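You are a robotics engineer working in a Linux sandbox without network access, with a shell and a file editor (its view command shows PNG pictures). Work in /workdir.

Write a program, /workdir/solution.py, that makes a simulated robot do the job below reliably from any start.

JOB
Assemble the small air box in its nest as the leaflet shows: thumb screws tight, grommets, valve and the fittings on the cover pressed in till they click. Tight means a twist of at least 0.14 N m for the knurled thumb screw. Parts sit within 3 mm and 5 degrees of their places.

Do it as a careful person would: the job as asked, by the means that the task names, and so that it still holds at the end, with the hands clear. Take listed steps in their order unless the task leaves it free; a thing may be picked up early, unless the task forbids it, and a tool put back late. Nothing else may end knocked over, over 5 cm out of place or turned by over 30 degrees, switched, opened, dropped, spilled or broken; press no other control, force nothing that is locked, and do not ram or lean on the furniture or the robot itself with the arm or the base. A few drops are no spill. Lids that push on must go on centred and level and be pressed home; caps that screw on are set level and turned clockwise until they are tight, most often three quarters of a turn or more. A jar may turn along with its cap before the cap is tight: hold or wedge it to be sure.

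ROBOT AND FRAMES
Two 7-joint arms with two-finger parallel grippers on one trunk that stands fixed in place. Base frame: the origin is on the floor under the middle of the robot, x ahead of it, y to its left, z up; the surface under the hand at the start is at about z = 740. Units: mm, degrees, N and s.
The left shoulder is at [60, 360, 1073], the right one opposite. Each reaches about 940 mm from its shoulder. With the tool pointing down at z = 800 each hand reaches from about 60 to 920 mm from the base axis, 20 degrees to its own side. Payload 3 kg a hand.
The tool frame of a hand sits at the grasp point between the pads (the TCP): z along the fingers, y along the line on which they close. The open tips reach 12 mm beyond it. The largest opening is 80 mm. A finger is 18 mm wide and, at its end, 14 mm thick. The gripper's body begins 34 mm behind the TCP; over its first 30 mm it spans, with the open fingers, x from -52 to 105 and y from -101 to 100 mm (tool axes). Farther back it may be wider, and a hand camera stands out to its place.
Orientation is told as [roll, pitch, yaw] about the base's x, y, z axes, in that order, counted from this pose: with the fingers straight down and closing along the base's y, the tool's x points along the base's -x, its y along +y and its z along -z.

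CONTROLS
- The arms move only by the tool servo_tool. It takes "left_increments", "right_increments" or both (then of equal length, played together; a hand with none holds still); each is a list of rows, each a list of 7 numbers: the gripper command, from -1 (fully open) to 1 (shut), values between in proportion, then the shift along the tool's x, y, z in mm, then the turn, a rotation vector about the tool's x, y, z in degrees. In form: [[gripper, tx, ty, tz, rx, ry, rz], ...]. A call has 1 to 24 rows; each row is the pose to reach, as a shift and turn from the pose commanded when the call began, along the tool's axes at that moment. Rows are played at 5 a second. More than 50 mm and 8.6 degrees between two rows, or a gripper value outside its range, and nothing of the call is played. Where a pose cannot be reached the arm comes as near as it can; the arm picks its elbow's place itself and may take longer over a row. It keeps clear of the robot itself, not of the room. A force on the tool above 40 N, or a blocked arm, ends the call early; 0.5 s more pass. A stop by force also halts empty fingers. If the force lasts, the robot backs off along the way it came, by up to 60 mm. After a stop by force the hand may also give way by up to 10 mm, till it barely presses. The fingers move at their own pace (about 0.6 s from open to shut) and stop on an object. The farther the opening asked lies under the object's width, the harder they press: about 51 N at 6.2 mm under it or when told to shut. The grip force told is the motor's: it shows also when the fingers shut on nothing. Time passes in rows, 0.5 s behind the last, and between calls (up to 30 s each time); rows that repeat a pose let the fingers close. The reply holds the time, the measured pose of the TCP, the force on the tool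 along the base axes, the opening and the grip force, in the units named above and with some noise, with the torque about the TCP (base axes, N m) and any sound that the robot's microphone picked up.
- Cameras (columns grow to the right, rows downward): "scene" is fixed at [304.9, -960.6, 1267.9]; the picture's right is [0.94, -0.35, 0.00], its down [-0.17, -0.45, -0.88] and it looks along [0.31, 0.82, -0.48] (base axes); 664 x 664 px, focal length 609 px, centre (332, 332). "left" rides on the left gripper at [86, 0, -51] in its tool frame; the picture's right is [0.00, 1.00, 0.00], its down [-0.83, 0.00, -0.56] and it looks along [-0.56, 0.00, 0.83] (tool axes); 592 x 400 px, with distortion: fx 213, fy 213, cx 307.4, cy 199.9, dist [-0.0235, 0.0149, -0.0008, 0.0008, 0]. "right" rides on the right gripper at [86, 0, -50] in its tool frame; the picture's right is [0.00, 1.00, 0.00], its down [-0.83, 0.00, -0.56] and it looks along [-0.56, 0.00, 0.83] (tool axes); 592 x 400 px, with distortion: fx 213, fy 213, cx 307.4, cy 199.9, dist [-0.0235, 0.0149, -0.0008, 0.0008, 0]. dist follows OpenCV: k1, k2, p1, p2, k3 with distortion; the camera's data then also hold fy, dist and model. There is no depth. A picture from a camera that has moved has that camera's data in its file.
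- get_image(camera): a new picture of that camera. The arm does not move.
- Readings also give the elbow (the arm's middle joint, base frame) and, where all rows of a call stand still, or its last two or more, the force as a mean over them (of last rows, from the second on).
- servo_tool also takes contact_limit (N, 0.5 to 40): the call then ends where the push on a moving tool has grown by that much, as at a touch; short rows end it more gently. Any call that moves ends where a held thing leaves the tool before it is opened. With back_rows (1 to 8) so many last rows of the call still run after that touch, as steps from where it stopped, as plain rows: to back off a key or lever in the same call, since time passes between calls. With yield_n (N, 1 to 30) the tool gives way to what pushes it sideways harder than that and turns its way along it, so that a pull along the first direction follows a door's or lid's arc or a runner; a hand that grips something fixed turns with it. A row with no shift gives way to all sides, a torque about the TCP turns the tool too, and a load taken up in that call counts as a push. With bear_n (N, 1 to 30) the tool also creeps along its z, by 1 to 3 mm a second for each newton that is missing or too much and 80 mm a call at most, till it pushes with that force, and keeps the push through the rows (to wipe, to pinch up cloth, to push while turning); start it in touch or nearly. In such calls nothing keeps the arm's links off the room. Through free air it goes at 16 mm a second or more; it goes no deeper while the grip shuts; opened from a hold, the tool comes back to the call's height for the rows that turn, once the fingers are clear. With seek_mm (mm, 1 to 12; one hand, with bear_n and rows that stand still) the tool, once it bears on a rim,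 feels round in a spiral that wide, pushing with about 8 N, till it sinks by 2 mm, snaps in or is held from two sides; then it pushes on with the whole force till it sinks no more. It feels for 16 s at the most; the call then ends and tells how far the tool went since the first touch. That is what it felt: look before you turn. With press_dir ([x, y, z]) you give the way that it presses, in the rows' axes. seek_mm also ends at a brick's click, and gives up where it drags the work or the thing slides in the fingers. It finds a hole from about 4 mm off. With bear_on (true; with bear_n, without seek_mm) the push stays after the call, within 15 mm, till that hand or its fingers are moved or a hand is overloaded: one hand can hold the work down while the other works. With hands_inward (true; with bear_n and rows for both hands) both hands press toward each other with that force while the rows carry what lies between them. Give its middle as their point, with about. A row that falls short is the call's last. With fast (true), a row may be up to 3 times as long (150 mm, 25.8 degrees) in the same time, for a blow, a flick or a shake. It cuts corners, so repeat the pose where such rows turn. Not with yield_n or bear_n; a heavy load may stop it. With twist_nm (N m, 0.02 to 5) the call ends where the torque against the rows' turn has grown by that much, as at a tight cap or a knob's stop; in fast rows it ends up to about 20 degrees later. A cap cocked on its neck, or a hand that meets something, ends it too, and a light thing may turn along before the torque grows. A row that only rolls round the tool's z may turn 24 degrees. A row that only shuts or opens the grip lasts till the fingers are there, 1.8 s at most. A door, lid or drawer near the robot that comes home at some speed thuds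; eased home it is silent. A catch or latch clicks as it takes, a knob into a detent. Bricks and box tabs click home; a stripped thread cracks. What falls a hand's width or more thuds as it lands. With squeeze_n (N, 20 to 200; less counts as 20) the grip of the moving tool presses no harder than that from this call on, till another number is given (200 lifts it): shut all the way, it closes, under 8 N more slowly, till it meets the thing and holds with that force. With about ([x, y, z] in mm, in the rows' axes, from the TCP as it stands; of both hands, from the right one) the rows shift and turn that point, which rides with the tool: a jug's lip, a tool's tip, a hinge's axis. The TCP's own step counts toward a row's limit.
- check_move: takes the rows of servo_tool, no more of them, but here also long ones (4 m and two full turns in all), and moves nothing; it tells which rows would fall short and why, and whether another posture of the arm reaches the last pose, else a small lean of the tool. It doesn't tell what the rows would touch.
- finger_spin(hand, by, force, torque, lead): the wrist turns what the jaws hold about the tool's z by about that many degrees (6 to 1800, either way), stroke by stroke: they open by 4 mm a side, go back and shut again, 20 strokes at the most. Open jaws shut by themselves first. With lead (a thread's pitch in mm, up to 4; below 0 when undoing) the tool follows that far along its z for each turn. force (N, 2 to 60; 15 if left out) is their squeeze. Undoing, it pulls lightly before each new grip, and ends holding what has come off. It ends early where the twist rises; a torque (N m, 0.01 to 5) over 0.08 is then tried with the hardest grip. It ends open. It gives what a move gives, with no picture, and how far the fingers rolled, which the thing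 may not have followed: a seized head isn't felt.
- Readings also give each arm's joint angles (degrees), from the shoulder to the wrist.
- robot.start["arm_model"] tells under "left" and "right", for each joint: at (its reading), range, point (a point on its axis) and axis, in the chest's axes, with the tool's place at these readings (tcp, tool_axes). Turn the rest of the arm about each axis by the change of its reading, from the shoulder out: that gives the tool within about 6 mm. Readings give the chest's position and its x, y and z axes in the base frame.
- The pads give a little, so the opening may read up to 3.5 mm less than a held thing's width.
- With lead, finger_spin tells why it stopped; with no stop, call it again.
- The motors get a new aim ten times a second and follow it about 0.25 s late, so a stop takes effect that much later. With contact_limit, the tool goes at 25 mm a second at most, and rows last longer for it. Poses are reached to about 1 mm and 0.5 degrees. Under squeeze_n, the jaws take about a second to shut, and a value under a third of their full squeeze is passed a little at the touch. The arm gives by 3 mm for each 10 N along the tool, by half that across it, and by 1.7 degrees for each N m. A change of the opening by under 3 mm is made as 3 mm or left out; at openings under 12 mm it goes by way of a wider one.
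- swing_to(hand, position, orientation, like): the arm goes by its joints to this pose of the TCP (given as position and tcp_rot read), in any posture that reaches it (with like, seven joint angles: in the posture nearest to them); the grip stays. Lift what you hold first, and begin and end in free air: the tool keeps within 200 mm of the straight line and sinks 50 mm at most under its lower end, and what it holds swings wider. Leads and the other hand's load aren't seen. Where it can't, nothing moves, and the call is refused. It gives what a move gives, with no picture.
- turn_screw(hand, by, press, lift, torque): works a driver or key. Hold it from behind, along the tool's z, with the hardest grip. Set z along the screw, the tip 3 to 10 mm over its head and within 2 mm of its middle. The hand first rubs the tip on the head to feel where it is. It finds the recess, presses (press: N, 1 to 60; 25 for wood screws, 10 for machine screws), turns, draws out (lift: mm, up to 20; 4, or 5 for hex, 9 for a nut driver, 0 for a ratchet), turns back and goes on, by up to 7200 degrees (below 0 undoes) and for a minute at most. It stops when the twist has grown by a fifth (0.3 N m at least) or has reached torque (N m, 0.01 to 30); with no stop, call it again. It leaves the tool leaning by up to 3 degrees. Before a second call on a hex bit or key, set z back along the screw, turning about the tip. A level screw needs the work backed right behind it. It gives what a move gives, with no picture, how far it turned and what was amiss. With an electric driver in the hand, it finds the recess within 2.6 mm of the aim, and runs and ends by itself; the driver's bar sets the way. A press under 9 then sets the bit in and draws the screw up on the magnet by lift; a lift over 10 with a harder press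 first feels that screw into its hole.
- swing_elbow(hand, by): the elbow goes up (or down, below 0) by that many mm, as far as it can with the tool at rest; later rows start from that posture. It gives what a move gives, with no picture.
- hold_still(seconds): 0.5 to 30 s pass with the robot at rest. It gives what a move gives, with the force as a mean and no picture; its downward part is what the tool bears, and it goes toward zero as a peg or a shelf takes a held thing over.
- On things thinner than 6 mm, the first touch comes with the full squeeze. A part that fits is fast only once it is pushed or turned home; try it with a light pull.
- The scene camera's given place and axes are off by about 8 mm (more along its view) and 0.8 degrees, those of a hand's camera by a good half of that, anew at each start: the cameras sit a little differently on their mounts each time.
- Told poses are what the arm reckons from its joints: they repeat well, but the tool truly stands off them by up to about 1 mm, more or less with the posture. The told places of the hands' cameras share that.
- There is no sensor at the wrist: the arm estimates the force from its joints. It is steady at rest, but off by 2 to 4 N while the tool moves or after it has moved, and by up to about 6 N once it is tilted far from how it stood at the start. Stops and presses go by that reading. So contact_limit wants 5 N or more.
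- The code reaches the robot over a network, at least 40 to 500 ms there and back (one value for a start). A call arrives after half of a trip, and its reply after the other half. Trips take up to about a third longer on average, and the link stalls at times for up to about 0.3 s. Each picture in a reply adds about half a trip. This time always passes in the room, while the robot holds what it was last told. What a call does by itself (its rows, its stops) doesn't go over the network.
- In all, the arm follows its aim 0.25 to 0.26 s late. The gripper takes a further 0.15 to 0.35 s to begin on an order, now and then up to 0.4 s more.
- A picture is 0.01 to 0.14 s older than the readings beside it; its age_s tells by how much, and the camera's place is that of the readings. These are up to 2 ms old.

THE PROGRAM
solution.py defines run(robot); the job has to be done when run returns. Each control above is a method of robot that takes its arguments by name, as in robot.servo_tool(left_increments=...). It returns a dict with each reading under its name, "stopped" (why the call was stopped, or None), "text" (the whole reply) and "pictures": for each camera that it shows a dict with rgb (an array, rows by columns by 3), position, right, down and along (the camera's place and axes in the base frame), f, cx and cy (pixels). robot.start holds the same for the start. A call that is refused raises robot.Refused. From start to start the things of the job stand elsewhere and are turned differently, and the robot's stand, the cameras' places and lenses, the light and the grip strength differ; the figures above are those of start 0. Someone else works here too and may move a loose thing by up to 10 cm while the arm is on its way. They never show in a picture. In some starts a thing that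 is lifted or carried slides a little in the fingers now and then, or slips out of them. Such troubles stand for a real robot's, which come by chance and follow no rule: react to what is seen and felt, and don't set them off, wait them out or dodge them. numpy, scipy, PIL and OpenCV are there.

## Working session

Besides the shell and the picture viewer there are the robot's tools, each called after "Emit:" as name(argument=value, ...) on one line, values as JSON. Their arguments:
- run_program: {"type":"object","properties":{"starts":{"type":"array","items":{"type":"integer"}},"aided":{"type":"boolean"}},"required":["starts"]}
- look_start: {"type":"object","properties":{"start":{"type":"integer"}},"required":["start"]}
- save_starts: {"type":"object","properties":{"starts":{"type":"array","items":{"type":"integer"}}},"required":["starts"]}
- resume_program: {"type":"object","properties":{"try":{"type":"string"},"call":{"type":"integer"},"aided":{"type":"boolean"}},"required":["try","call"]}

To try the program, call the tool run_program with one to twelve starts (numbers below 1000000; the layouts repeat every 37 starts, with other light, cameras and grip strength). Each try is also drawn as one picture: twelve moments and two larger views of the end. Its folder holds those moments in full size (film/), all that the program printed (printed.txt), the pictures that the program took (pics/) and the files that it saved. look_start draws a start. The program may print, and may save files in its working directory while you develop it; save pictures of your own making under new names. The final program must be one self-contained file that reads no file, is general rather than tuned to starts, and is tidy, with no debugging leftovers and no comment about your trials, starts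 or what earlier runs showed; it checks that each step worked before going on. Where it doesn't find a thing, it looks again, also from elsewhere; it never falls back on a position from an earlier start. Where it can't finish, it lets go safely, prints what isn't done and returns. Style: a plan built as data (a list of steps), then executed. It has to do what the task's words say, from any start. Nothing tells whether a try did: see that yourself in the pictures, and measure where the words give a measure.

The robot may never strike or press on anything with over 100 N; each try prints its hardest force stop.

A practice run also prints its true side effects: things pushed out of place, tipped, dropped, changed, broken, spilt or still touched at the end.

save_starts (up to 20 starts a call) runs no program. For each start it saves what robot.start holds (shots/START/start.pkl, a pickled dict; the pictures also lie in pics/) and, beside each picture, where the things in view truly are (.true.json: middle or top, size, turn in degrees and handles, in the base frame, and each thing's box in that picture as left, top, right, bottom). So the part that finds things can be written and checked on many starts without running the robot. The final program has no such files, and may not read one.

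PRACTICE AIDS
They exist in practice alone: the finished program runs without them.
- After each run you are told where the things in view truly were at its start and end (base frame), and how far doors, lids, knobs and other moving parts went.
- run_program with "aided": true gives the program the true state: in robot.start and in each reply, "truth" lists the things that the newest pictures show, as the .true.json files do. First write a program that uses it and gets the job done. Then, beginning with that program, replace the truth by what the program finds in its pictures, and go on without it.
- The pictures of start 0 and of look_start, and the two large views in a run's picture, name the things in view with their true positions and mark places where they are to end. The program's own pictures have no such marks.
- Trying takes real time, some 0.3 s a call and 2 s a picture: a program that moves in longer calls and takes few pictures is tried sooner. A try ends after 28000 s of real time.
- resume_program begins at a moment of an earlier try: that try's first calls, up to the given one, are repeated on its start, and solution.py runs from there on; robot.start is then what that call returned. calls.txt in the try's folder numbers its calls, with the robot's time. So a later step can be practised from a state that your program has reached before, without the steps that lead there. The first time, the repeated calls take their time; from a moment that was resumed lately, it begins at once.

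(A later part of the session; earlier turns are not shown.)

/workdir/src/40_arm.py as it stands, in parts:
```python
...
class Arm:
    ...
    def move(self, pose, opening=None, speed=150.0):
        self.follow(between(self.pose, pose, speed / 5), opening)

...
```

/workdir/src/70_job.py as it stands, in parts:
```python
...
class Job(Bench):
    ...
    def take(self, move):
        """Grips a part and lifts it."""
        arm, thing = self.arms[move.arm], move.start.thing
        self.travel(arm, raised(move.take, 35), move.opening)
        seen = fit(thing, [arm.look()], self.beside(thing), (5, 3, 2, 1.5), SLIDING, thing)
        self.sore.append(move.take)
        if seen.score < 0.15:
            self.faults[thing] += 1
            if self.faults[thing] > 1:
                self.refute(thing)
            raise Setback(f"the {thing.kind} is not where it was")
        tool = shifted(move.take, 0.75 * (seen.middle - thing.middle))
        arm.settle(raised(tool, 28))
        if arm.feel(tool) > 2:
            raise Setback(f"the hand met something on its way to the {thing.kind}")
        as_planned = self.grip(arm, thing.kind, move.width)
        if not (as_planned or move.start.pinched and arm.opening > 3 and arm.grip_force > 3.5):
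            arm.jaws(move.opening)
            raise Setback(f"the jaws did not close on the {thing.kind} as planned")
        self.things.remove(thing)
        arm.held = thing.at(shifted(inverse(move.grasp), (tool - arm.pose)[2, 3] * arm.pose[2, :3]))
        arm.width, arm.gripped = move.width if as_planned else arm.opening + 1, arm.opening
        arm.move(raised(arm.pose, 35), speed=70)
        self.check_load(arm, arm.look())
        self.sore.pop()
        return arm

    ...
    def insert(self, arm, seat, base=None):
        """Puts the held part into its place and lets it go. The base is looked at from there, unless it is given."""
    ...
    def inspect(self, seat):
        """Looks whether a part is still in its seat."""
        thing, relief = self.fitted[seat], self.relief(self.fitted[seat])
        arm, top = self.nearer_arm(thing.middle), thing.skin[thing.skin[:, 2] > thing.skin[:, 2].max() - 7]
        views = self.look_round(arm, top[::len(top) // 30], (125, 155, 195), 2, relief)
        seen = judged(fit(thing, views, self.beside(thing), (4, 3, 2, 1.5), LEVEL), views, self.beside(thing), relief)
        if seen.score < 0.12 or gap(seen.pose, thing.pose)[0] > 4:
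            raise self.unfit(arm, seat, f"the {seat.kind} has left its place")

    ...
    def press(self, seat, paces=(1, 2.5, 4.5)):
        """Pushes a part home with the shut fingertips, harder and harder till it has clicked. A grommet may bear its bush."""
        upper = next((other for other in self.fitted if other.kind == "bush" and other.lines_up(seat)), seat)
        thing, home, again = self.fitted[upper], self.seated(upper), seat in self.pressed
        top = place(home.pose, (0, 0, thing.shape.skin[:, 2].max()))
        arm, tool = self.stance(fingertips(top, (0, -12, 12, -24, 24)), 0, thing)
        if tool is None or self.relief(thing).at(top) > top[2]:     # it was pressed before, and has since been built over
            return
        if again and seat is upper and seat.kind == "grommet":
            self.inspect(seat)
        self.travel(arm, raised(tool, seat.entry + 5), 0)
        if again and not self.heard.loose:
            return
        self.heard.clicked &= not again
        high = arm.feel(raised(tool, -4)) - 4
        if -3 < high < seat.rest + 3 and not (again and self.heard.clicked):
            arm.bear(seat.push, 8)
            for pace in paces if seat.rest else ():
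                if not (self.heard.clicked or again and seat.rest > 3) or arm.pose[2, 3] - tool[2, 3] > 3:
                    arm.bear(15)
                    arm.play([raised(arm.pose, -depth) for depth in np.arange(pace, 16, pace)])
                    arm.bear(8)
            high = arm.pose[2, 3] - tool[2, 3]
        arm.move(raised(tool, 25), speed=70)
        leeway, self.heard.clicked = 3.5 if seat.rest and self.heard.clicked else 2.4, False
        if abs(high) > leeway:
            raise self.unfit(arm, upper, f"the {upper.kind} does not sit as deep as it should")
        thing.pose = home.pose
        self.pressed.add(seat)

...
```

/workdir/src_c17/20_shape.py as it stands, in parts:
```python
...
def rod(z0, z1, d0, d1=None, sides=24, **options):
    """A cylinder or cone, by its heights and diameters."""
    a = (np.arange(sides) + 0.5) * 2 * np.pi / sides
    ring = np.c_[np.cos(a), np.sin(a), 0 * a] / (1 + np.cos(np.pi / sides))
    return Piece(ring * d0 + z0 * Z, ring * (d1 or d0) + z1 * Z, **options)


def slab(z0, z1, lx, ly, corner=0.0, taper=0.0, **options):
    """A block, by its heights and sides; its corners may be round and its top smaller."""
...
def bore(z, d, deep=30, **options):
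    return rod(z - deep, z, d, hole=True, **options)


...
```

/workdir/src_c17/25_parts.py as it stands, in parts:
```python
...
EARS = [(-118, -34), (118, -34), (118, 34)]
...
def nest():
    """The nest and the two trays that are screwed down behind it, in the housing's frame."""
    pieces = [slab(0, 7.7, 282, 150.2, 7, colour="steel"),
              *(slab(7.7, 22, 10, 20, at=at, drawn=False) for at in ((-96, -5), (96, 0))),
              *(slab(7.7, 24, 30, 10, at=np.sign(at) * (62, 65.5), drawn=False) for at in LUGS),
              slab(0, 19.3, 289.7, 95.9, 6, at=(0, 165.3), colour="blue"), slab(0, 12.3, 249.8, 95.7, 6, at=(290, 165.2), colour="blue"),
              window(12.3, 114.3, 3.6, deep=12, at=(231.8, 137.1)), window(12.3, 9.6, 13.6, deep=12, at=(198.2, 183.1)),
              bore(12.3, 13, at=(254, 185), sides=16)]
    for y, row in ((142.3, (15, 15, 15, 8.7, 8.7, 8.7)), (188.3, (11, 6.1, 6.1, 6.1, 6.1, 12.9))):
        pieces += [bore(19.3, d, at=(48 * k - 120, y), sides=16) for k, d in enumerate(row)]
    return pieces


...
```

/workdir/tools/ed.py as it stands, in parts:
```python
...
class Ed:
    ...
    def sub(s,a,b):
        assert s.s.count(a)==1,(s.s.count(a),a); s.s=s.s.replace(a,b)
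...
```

```bash
cd /workdir && cat src/40_arm.py && cat exp/debug.py
```

```text
# ---------------------------------------------------------------------- arms

class Chain:
    """An arm with its elbow up. A posture is the forearm's bearing and dip and the three angles of the wrist."""

    def __init__(self, start, side):
        model = start["arm_model"][side]
        points, axes, tcp = (np.array(model[key]) for key in ("point", "axis", "tcp"))
        self.shoulder = start["chest position"] + points[1] @ start["chest axes"]
        self.upper, self.fore = np.linalg.norm(points[3] - points[[1, 4]], axis=1)
        self.crank = np.degrees(np.arcsin(np.linalg.norm(np.cross(unit(points[4] - points[3]), axes[4]))))
        self.length, self.offset = abs((tcp - points[5]) @ axes[6]), np.linalg.norm(np.cross(tcp - points[5], axes[6]))
        self.side, self.sense = np.sign(self.shoulder[1]), np.sign(axes[6] @ model["tool_axes"][2])
        self.rolls = np.sort(self.sense * np.array(model["range"][6]))

    def solve(self, poses):
        """The postures for tool poses, and about how many degrees each is from a limit (below 0: out of reach)."""
        along = poses[:, :3, 2]
        hub = poses[:, :3, 3] - self.length * along - self.shoulder
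        out = unit(hub * (1, 1, 0))
        for _ in range(10):
            wrist = hub - self.offset * out
            span, bearing = np.linalg.norm(wrist, axis=1), np.arctan2(wrist[:, 1], wrist[:, 0])
            corner = np.arccos(np.clip((span ** 2 + self.fore ** 2 - self.upper ** 2) / (2 * span * self.fore), -1, 1))
            dip = corner - np.arcsin(wrist[:, 2] / span) + np.radians(self.crank)
            forearm = np.c_[np.cos(dip) * np.cos(bearing), np.cos(dip) * np.sin(bearing), -np.sin(dip)]
            out = forearm + out * (self.offset * np.cos(dip) / np.hypot(wrist[:, 0], wrist[:, 1]))[:, None]
            out = unit(out - along * np.sum(out * along, 1, keepdims=True))
        bearing, dip, hinge = np.degrees(bearing), np.degrees(dip), np.cross(out, along)[:, None]
        before, after = (hinge @ turn(Z, bearing) @ turn(Y, 90 + dip))[:, 0], (hinge @ poses[:, :3, :3])[:, 0]
        twist, bend, roll = np.degrees([np.arctan2(-before[:, 0], before[:, 1]),
                                        np.arctan2(np.sum(forearm * out, 1), np.sum(forearm * along, 1)),
                                        np.arctan2(after[:, 0], after[:, 1])])
        roll = (roll - self.rolls.mean() + 180) % 360 + self.rolls.mean() - 180
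        room = np.min([roll - self.rolls[0] - 3, self.rolls[1] - 3 - roll, 130 - abs(twist), bend - abs(twist) / 9, 160 - bend,
                       (self.upper + self.fore - 2 - span) / 2, (span - 220) / 2,
                       (self.side * poses[:, 1, 3] + 300) / 4, (self.side * (hub + self.shoulder)[:, 1] + 190) / 4,
                       90 - 30 * np.linalg.norm(hub - self.offset * out - wrist, axis=1)], axis=0)
        return np.c_[bearing, dip, twist, bend, roll], room

    def leeway(self, poses):
        """The same measure for tool poses together with the way down to them."""
        (low, room), (high, above) = self.solve(poses), self.solve(raised(poses, 60))
        return np.minimum(np.minimum(room, above), 45 - abs(low - high).max(1) / 2)

    def can_follow(self, poses):
        """Whether the arm gets from the first pose through the others, without flipping its wrist."""
        postures, room = self.solve(np.array(poses))
        return room[1:].min() > min(room[0], 0) - 2 and abs(np.diff(postures, axis=0)).max() < 60

    def sweep(self, A, B, via=(), step=45):
        """Poses from A (left out) to B by way of some points, with the wrist's joints turning evenly."""
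        (a, b), corners = self.solve(np.array([A, B]))[0], np.array([A[:3, 3], *via, B[:3, 3]])
        marks = np.cumsum([0, *np.linalg.norm(np.diff(corners, axis=0), axis=1)])
        for count in itertools.count(int(marks[-1] / step) + 1):
            t = np.linspace(0, 1, count + 1)
            bearing, dip, twist, bend, roll = (a + (b - a) * t[:, None]).T
            R = turn(Z, bearing) @ turn(Y, 90 + dip) @ turn(Z, twist) @ turn(Y, bend) @ turn(Z, roll)
            if np.linalg.norm(rotvec(R[1:] @ np.swapaxes(R[:-1], 1, 2)), axis=1).max() < 8 and abs(b - a).max() < 10 * count:
                return list(frame(np.column_stack([np.interp(t * marks[-1], marks, c) for c in corners.T]), R)[1:])


def between(A, B, mm=45.0, degrees=8.0):
    """Poses from A (left out) to B along the straight way."""
    distance, turned = gap(A, B)
    t = np.linspace(0, 1, int(np.ceil(max(distance / mm, turned / degrees, 1))) + 1)[1:, None]
    way = Rotation.from_rotvec(rotvec(A[:3, :3].T @ B[:3, :3]) * t, degrees=True).as_matrix()
    return list(frame(A[:3, 3] + (B[:3, 3] - A[:3, 3]) * t, A[:3, :3] @ way))


class Setback(Exception):
    """Something did not go as planned."""


class Lost(Setback):
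    """A part is no longer in the hand."""


class DeadEnd(Setback):
    """Trying again would not help."""


@dataclass
class Hearing:
    """What the microphone has picked up: a part clicks as it goes home, and pops as it comes out again."""
    clicked: bool = False
    popped: bool = False
    loose: int = 0          # the pops that no click has made up for

    def note(self, reply):
        for sound in re.findall("snap|click|pop", str(reply.get("heard"))):
            if sound == "pop":
                self.popped, self.loose = True, self.loose + 1
            else:
                self.clicked, self.loose = True, max(self.loose - 1, 0)


class Arm:
    """An arm and its hand. What the hand holds is a thing whose pose is in the tool frame."""

    def __init__(self, robot, side, heard):
        self.robot, self.side, self.heard = robot, side, heard
        self.chain, self.rig = Chain(robot.start, side), Rig()
        self.held, self.width, self.gripped = None, 0.0, 0.0     # also how wide it is there, and the opening that held it
        self.home = frame((360, self.chain.side * 470, 1010), DOWN)
        self.read(robot.start)
        self.asked, self.first_joints = self.opening, self.joints

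    @property
    def pose(self):
        return shifted(self.told, self.rig.offset)

    @property
    def parked(self):
        return gap(self.pose, self.home)[0] < 20

    @property
    def holding(self):
        return self.grip_force > 2 and self.opening > self.gripped - 3

    def read(self, reply):
        rpy = Rotation.from_euler("xyz", reply[self.side + "_tcp_rot"], degrees=True)
        self.told = frame(reply[self.side + "_position"], rpy.as_matrix() @ DOWN)
        self.opening, self.grip_force, self.torque, self.elbow, self.joints = (
            reply[self.side + key] for key in ("_gripper_width", "_finger_force", "_ft_torque", "_elbow", "_joint angles"))
        self.trouble = reply.get("stopped") or next((key for key in reply if "out of reach" in key), "")
        self.heard.note(reply)
        self.reply = reply

    def rows(self, poses):
        steps = inverse(self.pose) @ np.array(poses)
        rows = np.c_[np.full(len(steps), 1 - self.asked / 40), steps[:, :3, 3], rotvec(steps[:, :3, :3])]
        return {self.side + "_increments": rows.tolist()}

    def play(self, poses, opening=None, **options):
        """Runs through the poses. False if the arm was stopped or fell short."""
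        self.asked = self.asked if opening is None else float(np.clip(opening, 0, 80))
        poses = between(self.pose, poses[0], 48, 8.3) + poses[1:]
        for first in range(0, len(poses), 24):
            self.read(self.robot.servo_tool(**self.rows(poses[first:first + 24]), **options))
            if self.trouble:
                return False
        return True

    def follow(self, poses, opening=None):
        """Runs through poses in free air and comes to rest at the last. It goes on if the load has only slid."""
        for _ in range(3):
            arrived = self.play(poses + poses[-1:], opening)
            if self.held and not self.holding:
                raise Lost(f"the {self.held.kind} has slipped from the hand")
            if arrived:
                return
            if "left the tool" not in self.trouble:
                break
            here = np.argmin([sum(gap(self.pose, pose)) for pose in poses])
            poses = between(self.pose, poses[here], 30) + poses[here + 1:]
        raise Setback(f"the {self.side} arm stopped: {self.trouble}")

    def move(self, pose, opening=None, speed=150.0):
        self.follow(between(self.pose, pose, speed / 5), opening)

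    def settle(self, pose):
        """Goes to a pose close by and takes out what the move leaves over."""
        for _ in range(3):
            if gap(self.pose, pose)[0] > 0.3:
                self.move(pose)

    def feel(self, pose, speed=11.0):
        """Goes slowly to a pose below, or till the hand touches something. Tells by how much it stays too high."""
        self.play(between(self.pose, pose, speed / 5) + [pose], contact_limit=6)
        return self.pose[2, 3] - pose[2, 3]

    def bear(self, force, rows=6, **options):
        """Pushes straight down with a force. The arm gives twice as much along the tool as across."""
        self.play([self.pose] * rows, bear_n=force, press_dir=unit(-self.pose[2, :3] * (1, 1, 2)).tolist(), **options)

    def spin(self, degrees):
        """Runs a screw in with the fingers. True if it has come to a stop."""
        self.read(self.robot.finger_spin(hand=self.side, by=degrees, force=15, torque=0.18, lead=0.8))
        self.asked = self.opening
        return "twist" in self.trouble

    def twirl(self, top):
        """Turns a screw by most of a turn, with the shut fingertips bearing on it. Tells how high over the top they met it."""
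        def over(height):
            return frame(top[:3, 3] + height * Z, turn(Z, heading(self.pose) - heading(top)) @ top[:3, :3])

        self.roll_to(self.chain.sense * (self.chain.rolls[0] + 12))
        high = self.feel(over(-9)) - 9
        if -7.5 < high < 4:
            self.play([self.pose @ flat(0, 0, 0, roll) for roll in (8, *range(31, 300, 22))], bear_n=6)
        self.move(over(high + 3))
        return high

    def roll_to(self, reading):
        """Rolls the hand till its last joint is back at a reading."""
        rolls = np.linspace(0, self.chain.sense * (reading - self.joints[6]), int(abs(reading - self.joints[6]) / 22) + 2)
        self.follow([self.pose @ flat(0, 0, 0, roll) for roll in rolls[1:]])

    def raise_elbow(self):
        """The elbow strays sideways over many moves. This brings it back up, with the tool at rest."""
        aside = turn(Z, self.chain.solve(self.pose[None])[0][0, 0]) @ Y
        for _ in range(2):
            if abs((self.elbow - self.chain.shoulder) @ aside) > 45:
                self.read(self.robot.swing_elbow(hand=self.side, by=300))

    def unwind(self):
        """Rises as far as it can, and swings home into the kind of posture that it began with."""
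        for _ in range(int((self.home[2, 3] - self.pose[2, 3]) / 45)):
            self.play([raised(self.pose, 45)])
        self.read(self.robot.swing_to(hand=self.side, position=self.home[:3, 3].tolist(), orientation=[0, 0, 0],
                                      like=self.first_joints))

    def jaws(self, opening, **options):
        self.play([self.pose], opening, **options)

    def squash(self, width):
        """Closes the jaws on a soft part: enough to hold it, but not so far that it is squeezed out. True if that worked."""
        opening = 0.6 * width + 2.5
        for _ in range(3):
            calm = all([self.play([self.pose], opening, squeeze_n=30) for _ in range(2)]) and self.opening > 0.68 * width
            if calm and self.grip_force > 3.8:
                return self.opening < width + 2.5
            opening += -1.2 if calm else 1.2
            self.jaws(width + 5)
        return False

    def look(self):
        reply = self.robot.get_image(camera=self.side)
        self.heard.note(reply)
        return View(reply["pictures"][self.side], self.rig, self.told, self.opening)

# ======================= development only =======================
import pickle,time,os,resource,sys
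np.set_printoptions(precision=1,suppress=True,linewidth=200)
SEIS=os.path.exists('/workdir/SEIS')
CAP=4500
LOG=open('log.txt','w'); ST=dict(call=0,job=None,views=[],step=-1)
def log(*a):
    j=ST['job']; t=max(x.reply['t'] for x in j.arms) if j else 0
    print(f'[{ST["call"]} {t:.0f}s]',*a,file=LOG,flush=True)
class Counting:
    def __init__(s,r): s.r=r; s.start=r.start; s.Refused=r.Refused
    def __getattr__(s,n):
        def f(**k):
            ST['call']+=1; r=getattr(s.r,n)(**k)
            if n.startswith('swing'): log('     ',n)
            if r.get('heard'): log('     heard',r['heard'])
            if r.get('stopped') and 'changed by as much' not in r['stopped']: log('     stopped:',r['stopped'][:200])
            for key in r:
                if 'out of reach' in key and n!='swing_elbow': log('     ',key,r[key],r.get(key.split()[0]+'_joint angles'))
            for side in ('left','right'):
                q=r.get(side+'_joint angles')
                if q is not None and (abs(q[2])>90)!=ST.get(side,False): ST[side]=abs(q[2])>90; log('      posture',side,q)
            return r
        return f
def loc(p): return place(inverse(ST['job'].the('housing').pose),p)
def dT(T):
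    R=T[:3,:3]; l=angle(R[:,2],-Z); return f"{'u' if R[2,0]>0 else 'd'}{l:.0f}"+(f"r{abs(angle(R[:,1],Z)-90):.0f}" if abs(R[2,1])>.1 else '')+f"y{heading(T@frame(R=DOWN)):.0f}"
def dt(t): return f'{t.kind}{t.middle} t{tilt(t.pose):.0f} s{t.score:.2f}'
def wrap(cls,name,before=None,after=None):
    f=getattr(cls,name)
    @functools.wraps(f)
    def g(*a,**k):
        c=before(*a,**k) if before else None
        r=f(*a,**k)
        if after: after(c,r,*a,**k)
        return r
    setattr(cls,name,g)
def _look(c,v,arm):
    j=ST['job']; v.call=ST['call']
    ST['views'].append(dict(call=ST['call'],side=arm.side,tool=arm.told,opening=arm.opening,mount=(arm.rig.mount,arm.rig.offset),who=sys._getframe(2).f_code.co_name,
        things=[(t.kind,t.pose.astype('f4')) for t in j.things],held=arm.held and (arm.held.kind,arm.held.pose)))
    with open('looks.pkl','ab') as f: pickle.dump(ST['views'].pop(),f)
wrap(Arm,'look',after=_look)
wrap(Arm,'feel',after=lambda c,r,arm,T,*a:log(f'    feel {r:.1f} z{arm.pose[2,3]:.1f} xy{(arm.pose-T)[:2,3]}','touch' if arm.trouble else ''))
wrap(Arm,'bear',lambda arm,*a,**k:arm.pose,lambda c,r,arm,*a,**k:log(f'    bear{a[:2]}{k or ""} d{(arm.pose-c)[:3,3]} z{arm.pose[2,3]:.1f} F{arm.force}'))
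wrap(Arm,'read',after=lambda c,r,arm,rep:(setattr(arm,'force',np.array(rep[arm.side+'_force'])),'fingers rolled' in rep and log('    spin',rep['fingers rolled'],f'z{arm.pose[2,3]:.1f}','other',rep[('left' if arm.side=='right' else 'right')+'_force'])))
wrap(Bench,'take_stock',lambda j,*a:list(j.things),lambda c,r,j,v,*a:log(f'  stock({len(v)} views):',*[dt(t) for t in j.things if t not in c],'| missing',[k for k in j.wanted if j.missing(k)]))
wrap(Bench,'look_over',lambda j,box,*a:log('  look over',np.round(box)))
wrap(Bench,'measured',after=lambda c,r,j,t,v:log('  measured',dt(r),'local',loc(r.middle),'moved %.1f %.0f'%(np.linalg.norm(r.middle-t.middle),angle(r.pose[:3,2],t.pose[:3,2])),f'(was s{t.score:.2f})'))
wrap(Bench,'examine',after=lambda c,r,j,arm,t:r or log('  REFUTED',dt(t)))
wrap(Bench,'sighted',after=lambda c,r,j,t,v:(t.kind in('housing','cover','nest') or len(v)==1) and log(f'    sighted {t.kind} {(r.pose-t.pose)[:3,3]} {heading(r.pose)-heading(t.pose):.1f} s{r.score:.2f} n{len(v)}' if r is not t else f'    sighted {t.kind} FAILED'))
wrap(Job,'way',after=lambda c,r,j,*a:log('  way',r and ' > '.join(f'{"LR"[m.arm]}{"*"*m.start.pinched} w{m.width:.0f}/{m.opening:.0f} {dT(m.take)}-{dT(m.give)} t{tilt(m.end.thing.pose):.0f}{"H"*bool(m.end.seat)} ({m.effort:.1f}/{m.price:.1f})' for m in r)))
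wrap(Job,'check_load',lambda j,arm,v:arm.held,lambda c,r,j,arm,v:log(f'    load {arm.held.middle-c.middle} {rotvec(arm.held.pose[:3,:3]@c.pose[:3,:3].T)}',f's{arm.held.score:.2f}' if arm.held is not c else 'NOFIT',f'w{arm.opening} gf{arm.grip_force}'))
wrap(Job,'grip',after=lambda c,r,arm,k,w:log(f'    grip {bool(r)} w{arm.opening}/{w:.1f} gf{arm.grip_force}')); Job.grip=staticmethod(Job.grip)
wrap(Job,'insert',lambda j,arm,s,b=None:log('  insert'))
wrap(Job,'set_down',lambda j,*a:log('  set_down'))
wrap(Job,'release',after=lambda c,r,j,*a:log('  released at',loc(r.pose[:3,3]),'tilt %.1f'%tilt(r.pose)))
wrap(Job,'lies_in',after=lambda c,r,j,t,s:sys._getframe(2).f_code.co_name=='locate' and log('  seat',t.kind,(inverse(j.seated(s).pose)@t.pose)[:3,3],'tilt %.1f yaw %.2f'%(tilt(t.pose),(heading(inverse(j.seated(s).pose)@t.pose)+90)%180-90)))
_stroke=stroke
def stroke(t,*a):
    r=_stroke(t,*a); log('  stroke',r and (r[0].side,dT(r[1]),r[1][:3,3]-t.middle,r[2])); return r
wrap(Arm,'unwind',lambda a:log('  unwind',a.joints))
wrap(Job,'has_slid',after=lambda c,r,j,a:r and log('  SLID'))
wrap(Job,'uncage',lambda j,t:j.caged(t) and log('  CAGED'))
wrap(Job,'stance',after=lambda c,r,j,*a:log('  stance',r[0].side,r[1] is not None and dT(r[1])))
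def _play(c,r,arm,poses,*a,**k):
    if sys._getframe(2).f_code.co_name=='drag': log('    dragged',(arm.pose-c)[:3,3],arm.force,arm.trouble[:40])
    if sys._getframe(2).f_code.co_name=='<listcomp>' or sys._getframe(2).f_code.co_name=='squash': log(f'      squash {arm.asked:.1f} w{arm.opening} gf{arm.grip_force}')
    if sys._getframe(2).f_code.co_name=='tighten': log(f'    turn {heading(c)-heading(arm.pose):.0f} tz{-arm.torque[2]:.2f} gf{arm.grip_force}')
wrap(Arm,'play',lambda arm,*a,**k:arm.pose,_play)
wrap(Arm,'jaws',after=lambda c,r,arm,o,**k:sys._getframe(2).f_code.co_name=='tighten' and log(f'    jaws {o} tz{-arm.torque[2]:.2f}'))
def seis(tag):
    if not ST.get('aided'): return
    p=ST['job'].arms[0].robot.get_image(camera='scene'); t=p['truth']; t=t['things'] if isinstance(t,dict) else t
    ST['job'].heard.note(p)
    H=ST['job'].the('housing').pose
    f=lambda n,g:' '.join(g(x,place(inverse(H),np.array(x['centre'],float))) for x in sorted(t,key=lambda x:x['centre']) if n in x['name'] and np.linalg.norm((np.array(x['centre'])-H[:3,3])[:2])<135)
    log('      truth',tag,'bu',f('bush',lambda x,p:f"z{x['centre'][2]:.0f}y{x['yaw']:.0f}"),'gr',f('grommet',lambda x,p:f"{x['centre'][2]:.0f}"),'sc',f('screw',lambda x,p:"%.0f,%.0f,%.0f"%tuple(x['centre'])+f"t{x.get('tilt')}"),'co',f('cover',lambda x,p:"%.0f,%.0f,%.0f"%tuple(x['centre'])),'ho',f('housing',lambda x,p:"%.0f,%.0f"%tuple(x['centre'][:2])))
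wrap(Arm,'twirl',after=lambda c,r,arm,T:log(f'    twirl {r:.1f}'))
wrap(Job,'insert',after=lambda *a:GROUP or seis('insert'))
_print=print
def print(*a,**k):
    if 'file' not in k: log('!!',*a)
    _print(*a,**k)
SEATS=list(dict.fromkeys(s.seat for s in PLAN if s.seat))
_judged=judged
def judged(*a):
    r=_judged(*a)
    if sys._getframe(1).f_code.co_name=='inspect': log('  inspected',dt(r),loc(r.pose[:3,3]))
    return r
try: START=int(os.getcwd().split('start')[-1])
except ValueError: START=0
GROUP={9:'A',8:'B',7:'C'}.get(START//100000)      # stress runs: parts are dropped on purpose
KINDS={'A':('grommet','bush','baffle','valve'),'B':('grid','filter','cover','screw','bung','elbow','sensor','straightener','cap'),'C':('baffle','valve','grid','filter','cover','straightener','cap')}.get(GROUP)
NAME={'grid':'grid','filter':'filter','cap':'cap'}
RNG=np.random.default_rng(START)
def truth_of(kind):
    if not ST.get('aided'): return
    p=ST['job'].arms[0].robot.get_image(camera='scene'); t=p['truth']; t=t['things'] if isinstance(t,dict) else t
    log('      TRUTH',*[f"{x['name']}{loc(np.array(x['centre'],float)).round()}t{x.get('tilt')}" for x in t if kind in x['name']])
if GROUP:
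    CAP=2300; ATTEMPTS=5; _follow=Arm.follow
    def follow(arm,poses,opening=None):
        if arm.held and ST.get('drop')==arm.held.kind and sys._getframe(1).f_code.co_name=='go':
            ST['drop']=None; k=min(int(RNG.uniform(0.1,1.25)*len(poses)),len(poses)); poses=poses+poses[-1:]*3; w=arm.opening+10
            arm.play(poses[:max(k-6,1)]); rows=arm.rows(poses[max(k-6,1):k+3])
            for r in rows[arm.side+'_increments'][-3:]: r[0]=1-w/40
            arm.read(arm.robot.servo_tool(**rows)); arm.jaws(w); log('  DROPPED',arm.held.kind,'at',loc(place(arm.pose,arm.held.middle)),f'{k}/{len(poses)-3}'); truth_of(arm.held.kind)
            raise Lost('dropped on purpose')
        return _follow(arm,poses,opening)
    Arm.follow=follow
def state(j):
    ix=j.things.index
    return dict(things=[(t.kind,t.pose,t.score) for t in j.things],seats=[(SEATS.index(s),ix(t),0) for s,t in j.fitted.items()],mounts=[(a.rig.mount,a.rig.offset) for a in j.arms],sore=j.sore,last=j.last_seen,call=ST['call'],start=ST['start'],done=[PLAN.index(s) for s in j.done],heard=dict(vars(j.heard)))
def restore(j,d):
    j.things=[Thing(k,SHAPES[k],T,s) for k,T,s in d['things'] for k in [k.replace('trays','nest')]]; j.fitted={SEATS[s]:j.things[t] for s,t,a in d['seats']}; j.last_seen=d['last']; j.done={PLAN[m] for n in d['done'] for m in ([n] if n<14 or int(RESUME[0][:3])>42 else {14:[14,15,16,17],15:[18,19,20,21]}.get(n,[n+6]))}
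    isinstance(d['heard'],dict) and vars(j.heard).update(d['heard']); j.pressed={s.seat for s in j.done if s.action is Job.press}
    for a,m in zip(j.arms,d['mounts']): a.rig.mount,a.rig.offset=m
def run(robot):
    d=RESUME and pickle.load(open(f'/workdir/runs/{RESUME[0]}/state{RESUME[1]}.pkl','rb'))
    if d: robot.start={**d['start'],**robot.start}; ST['call']=d['call']
    ST['start']={k:v for k,v in robot.start.items() if k not in('pictures','truth')}
    job=Job(Counting(robot),Counter(s.seat.kind for s in PLAN if s.action is Job.fit_part)); ST['job']=job; tries=job.tries
    if d: restore(job,d)
    ST['aided']='truth' in robot.start or SEIS
    if GROUP: job.done|={s for s in PLAN if s.seat and (s.seat.kind not in KINDS or s.action in(Job.start_screw,Job.tighten,Job.inspect) or s.seat in SCREWS[2:])}; dropped=set()
    while (to_do:=[s for s in PLAN if s not in job.done]) and tries[to_do[0]]<ATTEMPTS:
        step=to_do[0]; n=PLAN.index(step)
        if n>=STOP or job.arms[0].reply['t']>CAP or job.arms[1].reply['t']>CAP or os.path.exists('stop') or os.path.exists('../stop'): break
        if n and not os.path.exists(f'state{n}.pkl'): job.arms[0].play([job.arms[0].pose]); pickle.dump(state(job),open(f'state{n}.pkl','wb'))
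        if GROUP and step.action is Job.fit_part and step not in dropped:
            dropped.add(step); ST['drop']=step.seat.kind if RNG.random()<(1 if step.seat.kind=='baffle' else 0.6) else None
        log(f'STEP {n} {step.action.__name__} {step.seat.kind if step.seat else ""} try {tries[step]+1} cpu {time.process_time():.0f}'); attempt(job,step)
        if GROUP and step.seat and step not in job.done and tries[step]>=ATTEMPTS and step.seat is not COVER:
            log('!! GIVEN UP',step); truth_of(step.seat.kind); job.done|={s for s in PLAN if s.seat and s.seat.lines_up(step.seat) and s.seat.kind not in LARGE or s is step}
        if n>1 and not GROUP and step.action not in (Job.inspect,Job.locate_base): seis('')
        if n==0: log('leaflet',[(loc(t.pose[:3,3]),round(t.score,2)) for t in job.things if t.kind=='leaflet'],'mounts',*[(a.rig.mount[:3,3],rotvec(a.rig.mount[:3,:3]),a.rig.offset) for a in job.arms])
    if to_do: attempt(job,PLAN[-1])
    print(f'FAILED at {n}' if to_do else 'DONE',f't={job.arms[1].reply["t"]:.0f} cpu={time.process_time():.0f} mem={resource.getrusage(0).ru_maxrss/1e3:.0f}')
```

```bash
cd /workdir && cat src/60_plan.py
```

```text
# ------------------------------------------------------------ planning grasps

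@dataclass(frozen=True)
class Grip:
    """Two faces of a part: their middle, the part's axis that joins them, their distance and half their length."""
    middle: tuple
    axis: str
    width: float
    half: float
    price: float = 0.0


@dataclass(frozen=True)
class Handling:
    """How a kind of part is gripped and set down."""
    grips: tuple
    symmetry: int = 24      # how many turns about its axis look alike
    rests: tuple = (0, 90)  # the tilts at which it may be set down on the table
    rights: float = 8       # how far off such a tilt it may be let go
    squeeze: float = 30
    soft: bool = False
    shaky: float = 0        # the price of standing it on the table, where it may topple
    large: bool = False
    holes: tuple = ()       # where its underside comes to lie when it is stood in a hole of the trays
    rolls: tuple = (0,)     # by how much the jaws may be askew as they close, so that the part tips into line


def waist(z0, z1, width, price=0.0):
    return Grip((0, 0, (z0 + z1) / 2), "y", width, (z1 - z0) / 2, price)


def ends(height, half):
    return Grip((0, 0, height / 2), "z", height, half, 0.8)


HANDLING = {
    "grommet": Handling((waist(10.1, 18, 21.6), waist(0, 10, 13, 0.8), ends(18, 6)), rests=(0, 90, 180), rights=16, soft=True),
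    "bush": Handling((waist(17.1, 25, 13.4), waist(2, 14, 7.2, 0.8), ends(25, 3.5)), rests=(80,), rights=16),
    "valve": Handling((waist(8, 18, 15.5), waist(0, 8, 9.2, 0.8), ends(18, 4.5)), rests=(0, 90, 180), soft=True),
    "baffle": Handling((Grip((0, 0, 18), "x", 11.8, 4), *(Grip((0, s * 32, 16), "x", 2.5, 5, 1.5) for s in SIGNS),
                        *(Grip((s * 4.6, 0, 18), "y", 39.4, 4, 2) for s in SIGNS)),
                       2, (0, 72), 0, shaky=4, holes=((231.8, 137.1, 2),), rolls=(0, -9, 9, -18, 18, -27, 27)),
    "grid": Handling((waist(1, 9, 10.7), *(Grip((s * 42, 0, 5), "y", 10.7, 4, 1.5) for s in SIGNS),
                      *(Grip((0, s * 53.8, 4.6), "y", 3.5, 4, 4) for s in SIGNS),
                      *(Grip((s * 27.9, t * 18, 4.5), "x", 2.5, 3.5, 4) for s in SIGNS for t in SIGNS)),
                     2, (0,), 0, 40, large=True),
    "filter": Handling((waist(23.5, 36, 10.5),), 2, (0,), 0, 40, large=True),
    "cover": Handling((Grip((*TUBE, 48), "x", 44, 9),), 1, (0,), 0, 50, large=True),
    "screw": Handling((waist(32.6, 43, 21.3), waist(16.5, 27, 11, 0.8), ends(43, 2.4)), rests=(75,), rights=16, squeeze=40),
    "bung": Handling((waist(11, 21, 15.7), waist(0, 7, 10.5, 0.8), ends(21, 5)), rests=(0, 98, 180)),
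    "elbow": Handling((waist(13, 27, 15.7), Grip((9, 0, 21.9), "x", 33.7, 5), ends(30.5, 5)), 1, (90,), squeeze=40,
                      holes=((254, 185, 4.3), (-24, 142.3, 11.3), (-120, 142.3, 11.3))),
    "sensor": Handling((waist(11.1, 24.1, 18.1), Grip((7, 0, 18.8), "x", 40, 4.3), ends(24.1, 4.3)), 1, (0, 90), squeeze=40),
    "straightener": Handling((waist(14, 26, 11.9), waist(0, 13.5, 39.2, 0.8)), rests=(0,)),
    "cap": Handling((waist(12.8, 26.2, 41.3), waist(2, 12, 55.1, 1.5)), rests=(0,)),
}
OPENINGS = ((14, 0), (8, 0.4), (4.5, 1.5))      # how much wider than the part the jaws may open, and at what price

@functools.cache
def grasps_of(kind):
    """The ways to grip a part: tool poses in its frame, widths, and prices for how poorly the pads lie on it."""
    handling, found = HANDLING[kind], []
    for grip in handling.grips:
        closing, boxes = {"x": turn(Z, 90), "y": np.eye(3), "z": turn(X, 90)}[grip.axis], finger_boxes(grip.width + 1)
        skin = SHAPES[kind].skin - grip.middle
        skin = skin[(abs(skin @ closing[:, 1]) > grip.width / 2) & (np.linalg.norm(skin, axis=1) < 65)]
        leans = np.arange(-180, 180, 15 if grip.price else 7.5)
        leans = leans[abs(leans) < (5 if grip.axis == "z" and handling.symmetry > 2 else 50 if handling.large else 181)]
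        flips = (0, 180) if handling.symmetry == 1 or grip.axis == "z" else (0,)
        offsets = (0, -2.5, 2.5, -5, 5) + (-7.5, 7.5) * (kind == "baffle")
        for flip, lean, x, z in itertools.product(flips, leans, offsets, (5.5, 7.5, 9.5, 11.5)):
            R = closing @ turn(Z, flip) @ turn(Y, lean) @ DOWN
            line = np.linspace(-grip.half, grip.half, 21)[:, None] * (closing[:, 2] @ R) + (x, 0, z)
            on_pad = np.mean((abs(line[:, 0]) < 9) & (line[:, 2] < TIP))
            points = (skin @ R + (x, 0, z))[:, None]
            if on_pad * grip.half > 1.6 and not np.all((points > boxes[:, 0] - 0.3) & (points < boxes[:, 1] + 0.3), -1).any():
                found.append((frame(grip.middle - R @ (x, 0, z), R), grip.width,
                              grip.price + 3 * (1 - on_pad) ** 2 + 0.2 * (x / 5) ** 2 + 0.02 * z))
    return tuple(map(np.array, zip(*found)))


@dataclass(eq=False)
class Site:
    """Where a part is, or is to go, and for each arm and grasp the price, pose and opening with which it is held there."""
    thing: Thing
    grasps: tuple
    prices: np.ndarray
    tools: np.ndarray
    openings: np.ndarray
    pinched: bool = False   # the hold is not on two faces, so the part may turn in it
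    seat: object = None     # the seat that it is in, if it is in one


def stance_prices(tools, room, sore):
    """For each arm, the price of tool poses: for leaning, for being near its limits, and for having failed before."""
    lean, roll = angle(tools[:, :3, 2], -Z), angle(tools[:, :3, 1], Z) - 90
    failed = sum(np.all(abs(tools - tool)[:, :3] < (0.3, 0.3, 0.3, 20), (1, 2)) for tool in sore)
    return np.where(room > 0, 0.6 * (lean / 45) ** 2 + (roll / 22) ** 2 + 3 * failed + 2.5 * (1 - room / 24).clip(0) ** 2, np.inf)


def site(thing, arms, relief, sore=(), choice=None, slack=0, price=0.0, rolls=(0,)):
    """Works out a site for a choice of grasps, or for all. The hand may lean off a grasp by up to the slack, and roll."""
    choice = choice or grasps_of(thing.kind)
    (grasps, widths, _), symmetry, pose = choice, HANDLING[thing.kind].symmetry, thing.pose
    if symmetry > 2:
        level = (Y if abs(tilt(pose) - 90) > 82 else np.cross(Z, pose[:3, 2])) @ pose[:3, :3]
        pose = pose @ flat(0, 0, 0, np.degrees(np.arctan2(-level[0], level[1])))
    held = (pose @ frame(R=turn(Z, np.arange(symmetry) * 360 / symmetry)))[:, None] @ grasps
    k, held, relief = np.nonzero(held[..., 2, 2] < 0)[1], held[held[..., 2, 2] < 0], relief.near(thing.middle, [thing])
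    found = Site(thing, choice, np.full((len(arms), len(grasps)), np.inf), np.zeros((len(arms), len(grasps), 4, 4)),
                 np.zeros((len(arms), len(grasps))))
    for off, roll in itertools.product(range(-slack, slack + 1, 8), rolls):
        tools = held @ twisted(np.eye(4), turn(Y, off) @ turn(X, roll), 8 * Z)
        i = np.flatnonzero((angle(tools[:, :3, 2], -Z) < 84) & (abs(angle(tools[:, :3, 1], Z) - 90) < 40))
        i = i[relief.spare(tools[i], BODY[::11], 0) > 0]
        room = np.array([arm.chain.leeway(tools[i]) for arm in arms])
        i, room = i[room.max(0) > 0], room[:, room.max(0) > 0]
        tools, fingers, openings = tools[i], np.full(len(i), np.inf), np.zeros(len(i))
        body = price + abs(off) / 11 + abs(roll) / 11 + relief.crowding(tools, BODY, BODY_GRADES)
        for width, (wider, extra) in itertools.product(set(widths), OPENINGS):
            j, opening = np.flatnonzero((widths[k[i]] == width) & (body < np.inf) & (fingers > extra)), max(width + wider, 12)
            tried = extra + relief.crowding(tools[j], finger_points(opening), FINGER_GRADES)
            j, tried = j[tried < fingers[j]], tried[tried < fingers[j]]
            fingers[j], openings[j] = tried, opening
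        for a, prices in enumerate(body + fingers + stance_prices(tools, room, sore)):
            j = np.argsort(prices)
            j = j[np.unique(k[i][j], return_index=True)[1]]
            j = j[prices[j] < found.prices[a, k[i][j]]]
            found.prices[a, k[i][j]], found.tools[a, k[i][j]], found.openings[a, k[i][j]] = prices[j], tools[j], openings[j]
    return found


def pad_contacts(points):
    """For sets of points in the tool frame: their least and greatest y between the pads, and a price for a poor hold."""
    x, y, z = np.moveaxis(points, -1, 0)
    inside, ends, centres, price = np.minimum(9 - abs(x), np.minimum(TIP - z, z + 6)), [], [], 0
    for sign in (-1, 1):
        outer, pad, core = (np.where(inside > margin, sign * y, -99) for margin in (-1.2, 0, 1.8))
        weights = np.exp((pad - pad.max(1, keepdims=True)) / 0.6)
        ends.append(sign * pad.max(1))
        centres.append(np.c_[np.sum(weights * x, 1), np.sum(weights * z, 1)] / weights.sum(1, keepdims=True))
        slope, depth = (outer.max(1) - core.max(1)) / 3, np.max(inside * (weights > 0.25), 1)
        price += 4 * slope ** 2 + 0.1 * (6.5 - depth).clip(0) ** 2
    width = ends[1] - ends[0]
    askew = np.linalg.norm(centres[1] - centres[0], axis=1) / np.maximum(width, 1)
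    return *ends, np.minimum(price + 5 * askew ** 2, 60) + 3 * (6.5 - width).clip(0, 9)


def pinch(thing, arms, bare, sore, random):
    """A site for a part in a tight spot, with one hold: the best that a random search over the hand's poses finds."""
    def crowding(relief, poses, points, grades):
        prices = relief.crowding(poses, points, grades)
        prices[prices == np.inf] = 14 - relief.spare(poses[prices == np.inf], points[::3], grades[-1][0]).clip(-30, 0) / 2
        return prices

    def jaws(relief, tools, openings, grades):
        return np.max([crowding(relief, shifted(T, openings[:, None] / 2 * T[:, :3, 1]), finger, grades)
                       for T in (tools, tools @ flat(0, 0, 0, 180))], 0)

    def rate(genes):
        """A gene: yaw, lean and roll, a point near the fingertips, how far off centre the part is, and the play."""
        R = turn(Z, genes[:, 0]) @ turn(Y, genes[:, 1]) @ turn(X, genes[:, 2]) @ DOWN
        tcp = genes[:, 3:6] - 8 * R[:, :, 2]
        low, high, hold = pad_contacts((skin - tcp[:, None].astype("f4")) @ R.astype("f4"))
        tools = frame(tcp + ((low + high) / 2 + genes[:, 6])[:, None] * R[:, :, 1], R)
        widths, play = (high - low).clip(0), genes[:, 7].clip(3, 14)
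        openings = (widths + play + 2 * abs(genes[:, 6])).clip(12, 80)
        prices = hold + 0.3 * abs(genes[:, 6]) + 1.5 * ((14 - play) / 9.5) ** 3 + crowding(relief, tools, BODY, BODY_GRADES) \
            + jaws(relief, tools, openings, FINGER_GRADES) + 0.5 * jaws(bare, tools, widths, FINGER_GRADES[2:])
        room = np.array([arm.chain.leeway(tools) for arm in arms])
        return prices + stance_prices(tools, room.clip(0.01), sore) + (room <= 0) * (14 - room / 5), tools, widths, openings

    skin, finger = thing.skin.astype("f4"), finger_points(0)[finger_points(0)[:, 1] >= 0]
    bare, relief = bare.near(thing.middle), bare.near(thing.middle, [thing])
    genes = np.c_[random.uniform((0, -45, -35), (360, 70, 35), (3000, 3)), random.choice(skin, 3000), np.tile((0, 6), (3000, 1))]
    prices = np.concatenate([rate(batch)[0].min(0) for batch in np.split(genes, 6)])
    for count in np.geomspace(250, 8, 24).astype(int):      # each of the best goes on to the best of its offspring
        genes, prices = genes[np.argsort(prices)[:count]], np.sort(prices)[:count]
        scales = random.choice((0.25, 0.6, 1.5), (500 // count, count, 1)) * (8, 6, 5, 1.8, 1.8, 1.8, 0.5, 2)
        brood = genes + scales * random.normal(size=scales.shape)
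        tried = np.vstack([prices, rate(brood.reshape(-1, 8))[0].min(0).reshape(-1, count)])
        genes, prices = np.vstack([genes[None], brood])[tried.argmin(0), np.arange(count)], tried.min(0)
    best = genes[[np.argmin(prices)]]
    prices, tools, widths, openings = rate(best)
    grasps = inverse(thing.pose) @ tools @ frame(-best[0, 6] * Y)
    return Site(thing, (grasps, widths, np.zeros(1)), np.where(prices < 14, prices, np.inf),
                np.array([tools] * len(arms)), np.array([openings] * len(arms)), True)


def stroke(thing, arms, bare, sore, random):
    """An arm, a tool pose and a shift that draw a part to where it is easier to grip, with the shut fingertips on its top."""
    def rate(tools):
        return bare.crowding(tools, BODY, BODY_GRADES) + bare.crowding(tools, finger_points(0), FINGER_GRADES) \
            + stance_prices(tools, np.array([arm.chain.leeway(tools) for arm in arms]), sore)

    def drawback(shift):
        end, trail = thing.at(shifted(thing.pose, shift)), skin + shift * np.linspace(0.1, 1, 10)[:, None, None]
        blocked = np.mean(bare.at(trail) > trail[..., 2] + 1.5)
        reach = max(arm.chain.solve(frame(end.middle[None], DOWN))[1][0] for arm in arms)
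        return 30 * blocked - min(reach, 20) / 20 + sum(np.mean(bare.at(end.skin, d) > skin[:, 2].min() + 3) for d in (10, 25, 50)) \
            + (min(site(end, arms, bare).prices.min(), 12) if blocked < 0.15 else 12)

    bare, own, skin, top = bare.near(thing.middle, reach=430), Relief([thing]), thing.skin, thing.skin[:, 2].max()
    points = random.choice(skin[skin[:, 2] > top - 3], 100) + random.uniform(-8, 8, (100, 3))
    tools = np.concatenate([fingertips(point, (0, -15, 15, -30, 30, 45, 58)) for point in points])
    tools = shifted(tools, -own.spare(tools, finger_points(0), 0)[:, None] * Z)
    own.heights[own.heights < top - 3] = 0
    tools = tools[own.spare(tools, finger_points(0), 0) < 0.3]
    aside = np.linalg.norm((tools[:, :3, 3] + TIP * tools[:, :3, 2] - thing.middle)[:, :2], axis=1) / 8
    shifts = np.array([d * turn(Z, a) @ X for d in (30, 60, 90) for a in range(0, 360, 20)])
    drawbacks, found = np.array([drawback(shift) for shift in shifts]), [(np.inf,)]
    drawbacks[drawbacks > drawback(0 * X) - 0.3] = np.inf
    for k in np.argsort(rate(tools).min(0) + aside)[:40]:
        prices = rate(shifted(tools[k], shifts * np.linspace(0, 1, 4)[:, None, None]).reshape(-1, 4, 4))
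        prices = 0.5 * prices.reshape(len(arms), 4, -1).max(1) + aside[k] + drawbacks
        arm, shift = np.unravel_index(np.argmin(prices), prices.shape)
        found.append((prices[arm, shift], arms[arm], tools[k], shifts[shift]))
    return min(found, key=lambda entry: entry[0])[1:]


@dataclass(eq=False)
class Move:
    """A part carried from one site to another with one grasp."""
    start: Site
    end: Site

    def __post_init__(self):
        prices = self.start.prices + self.end.prices + self.start.grasps[2]
        self.arm, k = np.unravel_index(np.argmin(prices), prices.shape)
        self.price, self.grasp, self.width = prices[self.arm, k], self.start.grasps[0][k], self.start.grasps[1][k]
        self.effort = self.start.prices[self.arm, k] + self.start.grasps[2][k]
        self.take, self.opening, self.give = self.start.tools[self.arm, k], self.start.openings[self.arm, k], self.end.tools[self.arm, k]


def free_spots(kind, arms, relief, box, rounds):
    """Places on the table with much room around them: in easy reach of both arms if there is such a place, and of each."""
    points = lattice(box, [TABLE], 20).reshape(-1, 3).astype(float)
    room = np.sum([relief.at(points, within) == TABLE for within in range(20, 141, 20)], 0) * 20.0
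    reach = np.array([arm.chain.solve(frame(points + 20 * Z, DOWN))[1] for arm in arms]).clip(-20, 30)
    room[room < 0.6 * SHAPES[kind].radius + 10] = -np.inf
    for weights in ((3, 3), (4, 0.5), (0.5, 4)) * rounds:
        if room.max() > 0:
            spot = points[np.argmax(room + weights @ reach)]
            room[np.linalg.norm(points - spot, axis=1) < 90] = -np.inf
            yield spot


def resting(kind, spot, as_it_is=None):
    """The poses in which a part may be set down on a spot, with prices. It may also be let go as it is turned, a little above."""
    shape, handling = SHAPES[kind], HANDLING[kind]
    ways = [(turn(Y if handling.symmetry == 2 else X, side * lean), 0)
            for lean in handling.rests for side in SIGNS[:1 + (handling.symmetry == 1 and lean > 0)]]
    for lying, drop in ways + [(as_it_is, drop) for drop in (1, 6, 12) if as_it_is is not None]:
        for yaw in [0] if handling.symmetry > 2 and abs(lying[2, 2]) > 0.9999 else range(0, 360, 30):
            R = turn(Z, yaw) @ lying
            pose = frame(spot - R @ shape.middle * (1, 1, 0) + Z * (drop - np.min(shape.skin @ R[2])), R)
            yield Thing(kind, shape, pose), handling.shaky * (lying[2, 2] > 0.9) + 2 * bool(drop) + drop / 3


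def cheapest_way(starts, ends, stops=(), toll=2.0):
    """The cheapest chain of moves from one of the starts to one of the ends, by way of stops at a toll each.
    A stop is a pair of sites: for setting the part down, and for taking it up again."""
    def price(way):
        return sum(move.price + toll for move in way)

    ways, found = {start: [] for start in starts}, []
    for _ in range(3):
        found += [way + [Move(here, end)] for here, way in ways.items() for end in ends]
        ways = {up: min((way + [Move(here, down)] for here, way in ways.items()), key=price) for down, up in stops}
    return min((way for way in found if price(way) < np.inf), key=price, default=None)
```

```bash
cd /workdir && python - <<'E'
import sys; sys.path.insert(0,'tools')
from ed import Ed
with Ed('src/25_parts.py') as e:
    e.sub("""              *(slab(7.7, 22, 10, 20, at=at, drawn=False) for at in ((-96, -5), (96, 0))),
""","""              slab(7.7, 22, 10, 20, at=(-96, -5), drawn=False), slab(7.7, 22, 10, 30, at=(96, 0), drawn=False),
              *(piece for at in EARS for piece in (rod(7.7, 21, 27, at=at, drawn=False), bore(21, 15.5, 13, at=at, drawn=False))),
""")
with Ed('src/70_job.py') as e:
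    e.sub("move.start.pinched and arm.opening > 3 and arm.grip_force > 3.5","move.start.pinched and 3 < arm.opening < move.width + 6 and arm.grip_force > 3.5")
    e.sub("if seen.score < 0.12 or gap","if seen.score < (0.3 if seat.kind == \"grommet\" else 0.12) or gap")
    e.sub("if -3 < high < seat.rest + 3 and","if -3 < high < max(seat.rest + 3, upper.entry - 1) and")
E
ls runs | tail -30; cat tools/L.sh; grep -n "STEP\|!!" runs/054_start163/log.txt | head -60
```

```text
053_start900035
054_start158
054_start159
054_start160
054_start161
054_start162
054_start163
054_start164
054_start165
054_start166
054_start167
055_start165
056_start165
057_start165
058_start165
059_start165
060_start165
061_start165
062_start165
063_start165
064_start165
065_start165
066_start165
067_start165
068_start165
069_start165
070_start165
071_start167
072_start167
073_start165
L () 
{ 
    awk -v a=$2 -v b=$3 '{c=substr($1,2)+0; if(c>=a&&c<=b) print}' runs/$1/log.txt | grep -av swing_elbow | cut -c1-${4:-170}
}
1:[0 0s] STEP 0 survey  try 1 cpu 2
11:[100 208s] STEP 1 fit_part grommet try 1 cpu 45
29:[131 270s] STEP 2 press grommet try 1 cpu 50
35:[138 282s] STEP 3 fit_part grommet try 1 cpu 50
58:[182 366s] STEP 4 press grommet try 1 cpu 55
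65:[191 386s] STEP 5 fit_part grommet try 1 cpu 56
88:[235 472s] STEP 6 press grommet try 1 cpu 60
95:[244 492s] STEP 7 fit_part bush try 1 cpu 60
117:[291 587s] STEP 8 fit_part bush try 1 cpu 65
135:[328 653s] STEP 9 fit_part bush try 1 cpu 69
155:[369 733s] STEP 10 fit_part baffle try 1 cpu 73
164:[390 780s] !! fit part (baffle): the baffle has slipped from the hand
172:[415 823s] STEP 10 fit_part baffle try 2 cpu 93
393:[1101 2306s] !! fit part (baffle): the jaws did not close on the baffle as planned
395:[1103 2308s] STEP 10 fit_part baffle try 3 cpu 343
421:[1178 2479s] !! fit part (baffle): the jaws did not close on the baffle as planned
443:[1267 2641s] STEP 10 fit_part baffle try 4 cpu 387
454:[1297 2725s] !! fit part (baffle): the jaws did not close on the baffle as planned
456:[1299 2727s] STEP 10 fit_part baffle try 5 cpu 398
589:[1760 3681s] !! fit part (baffle): the baffle had to be drawn into the open first
591:[1762 3686s] STEP 10 fit_part baffle try 6 cpu 546
665:[1966 4109s] !! fit part (baffle): the baffle is not where it was
692:[2059 4271s] STEP 10 fit_part baffle try 7 cpu 628
715:[2114 4413s] !! fit part (baffle): the jaws did not close on the baffle as planned
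717:[2116 4415s] STEP 10 fit_part baffle try 8 cpu 650
731:[2157 4510s] !! fit part (baffle): the baffle had to be drawn into the open first
733:[2160 4527s] !! FAILED at 10 t=4527 cpu=675 mem=326
```

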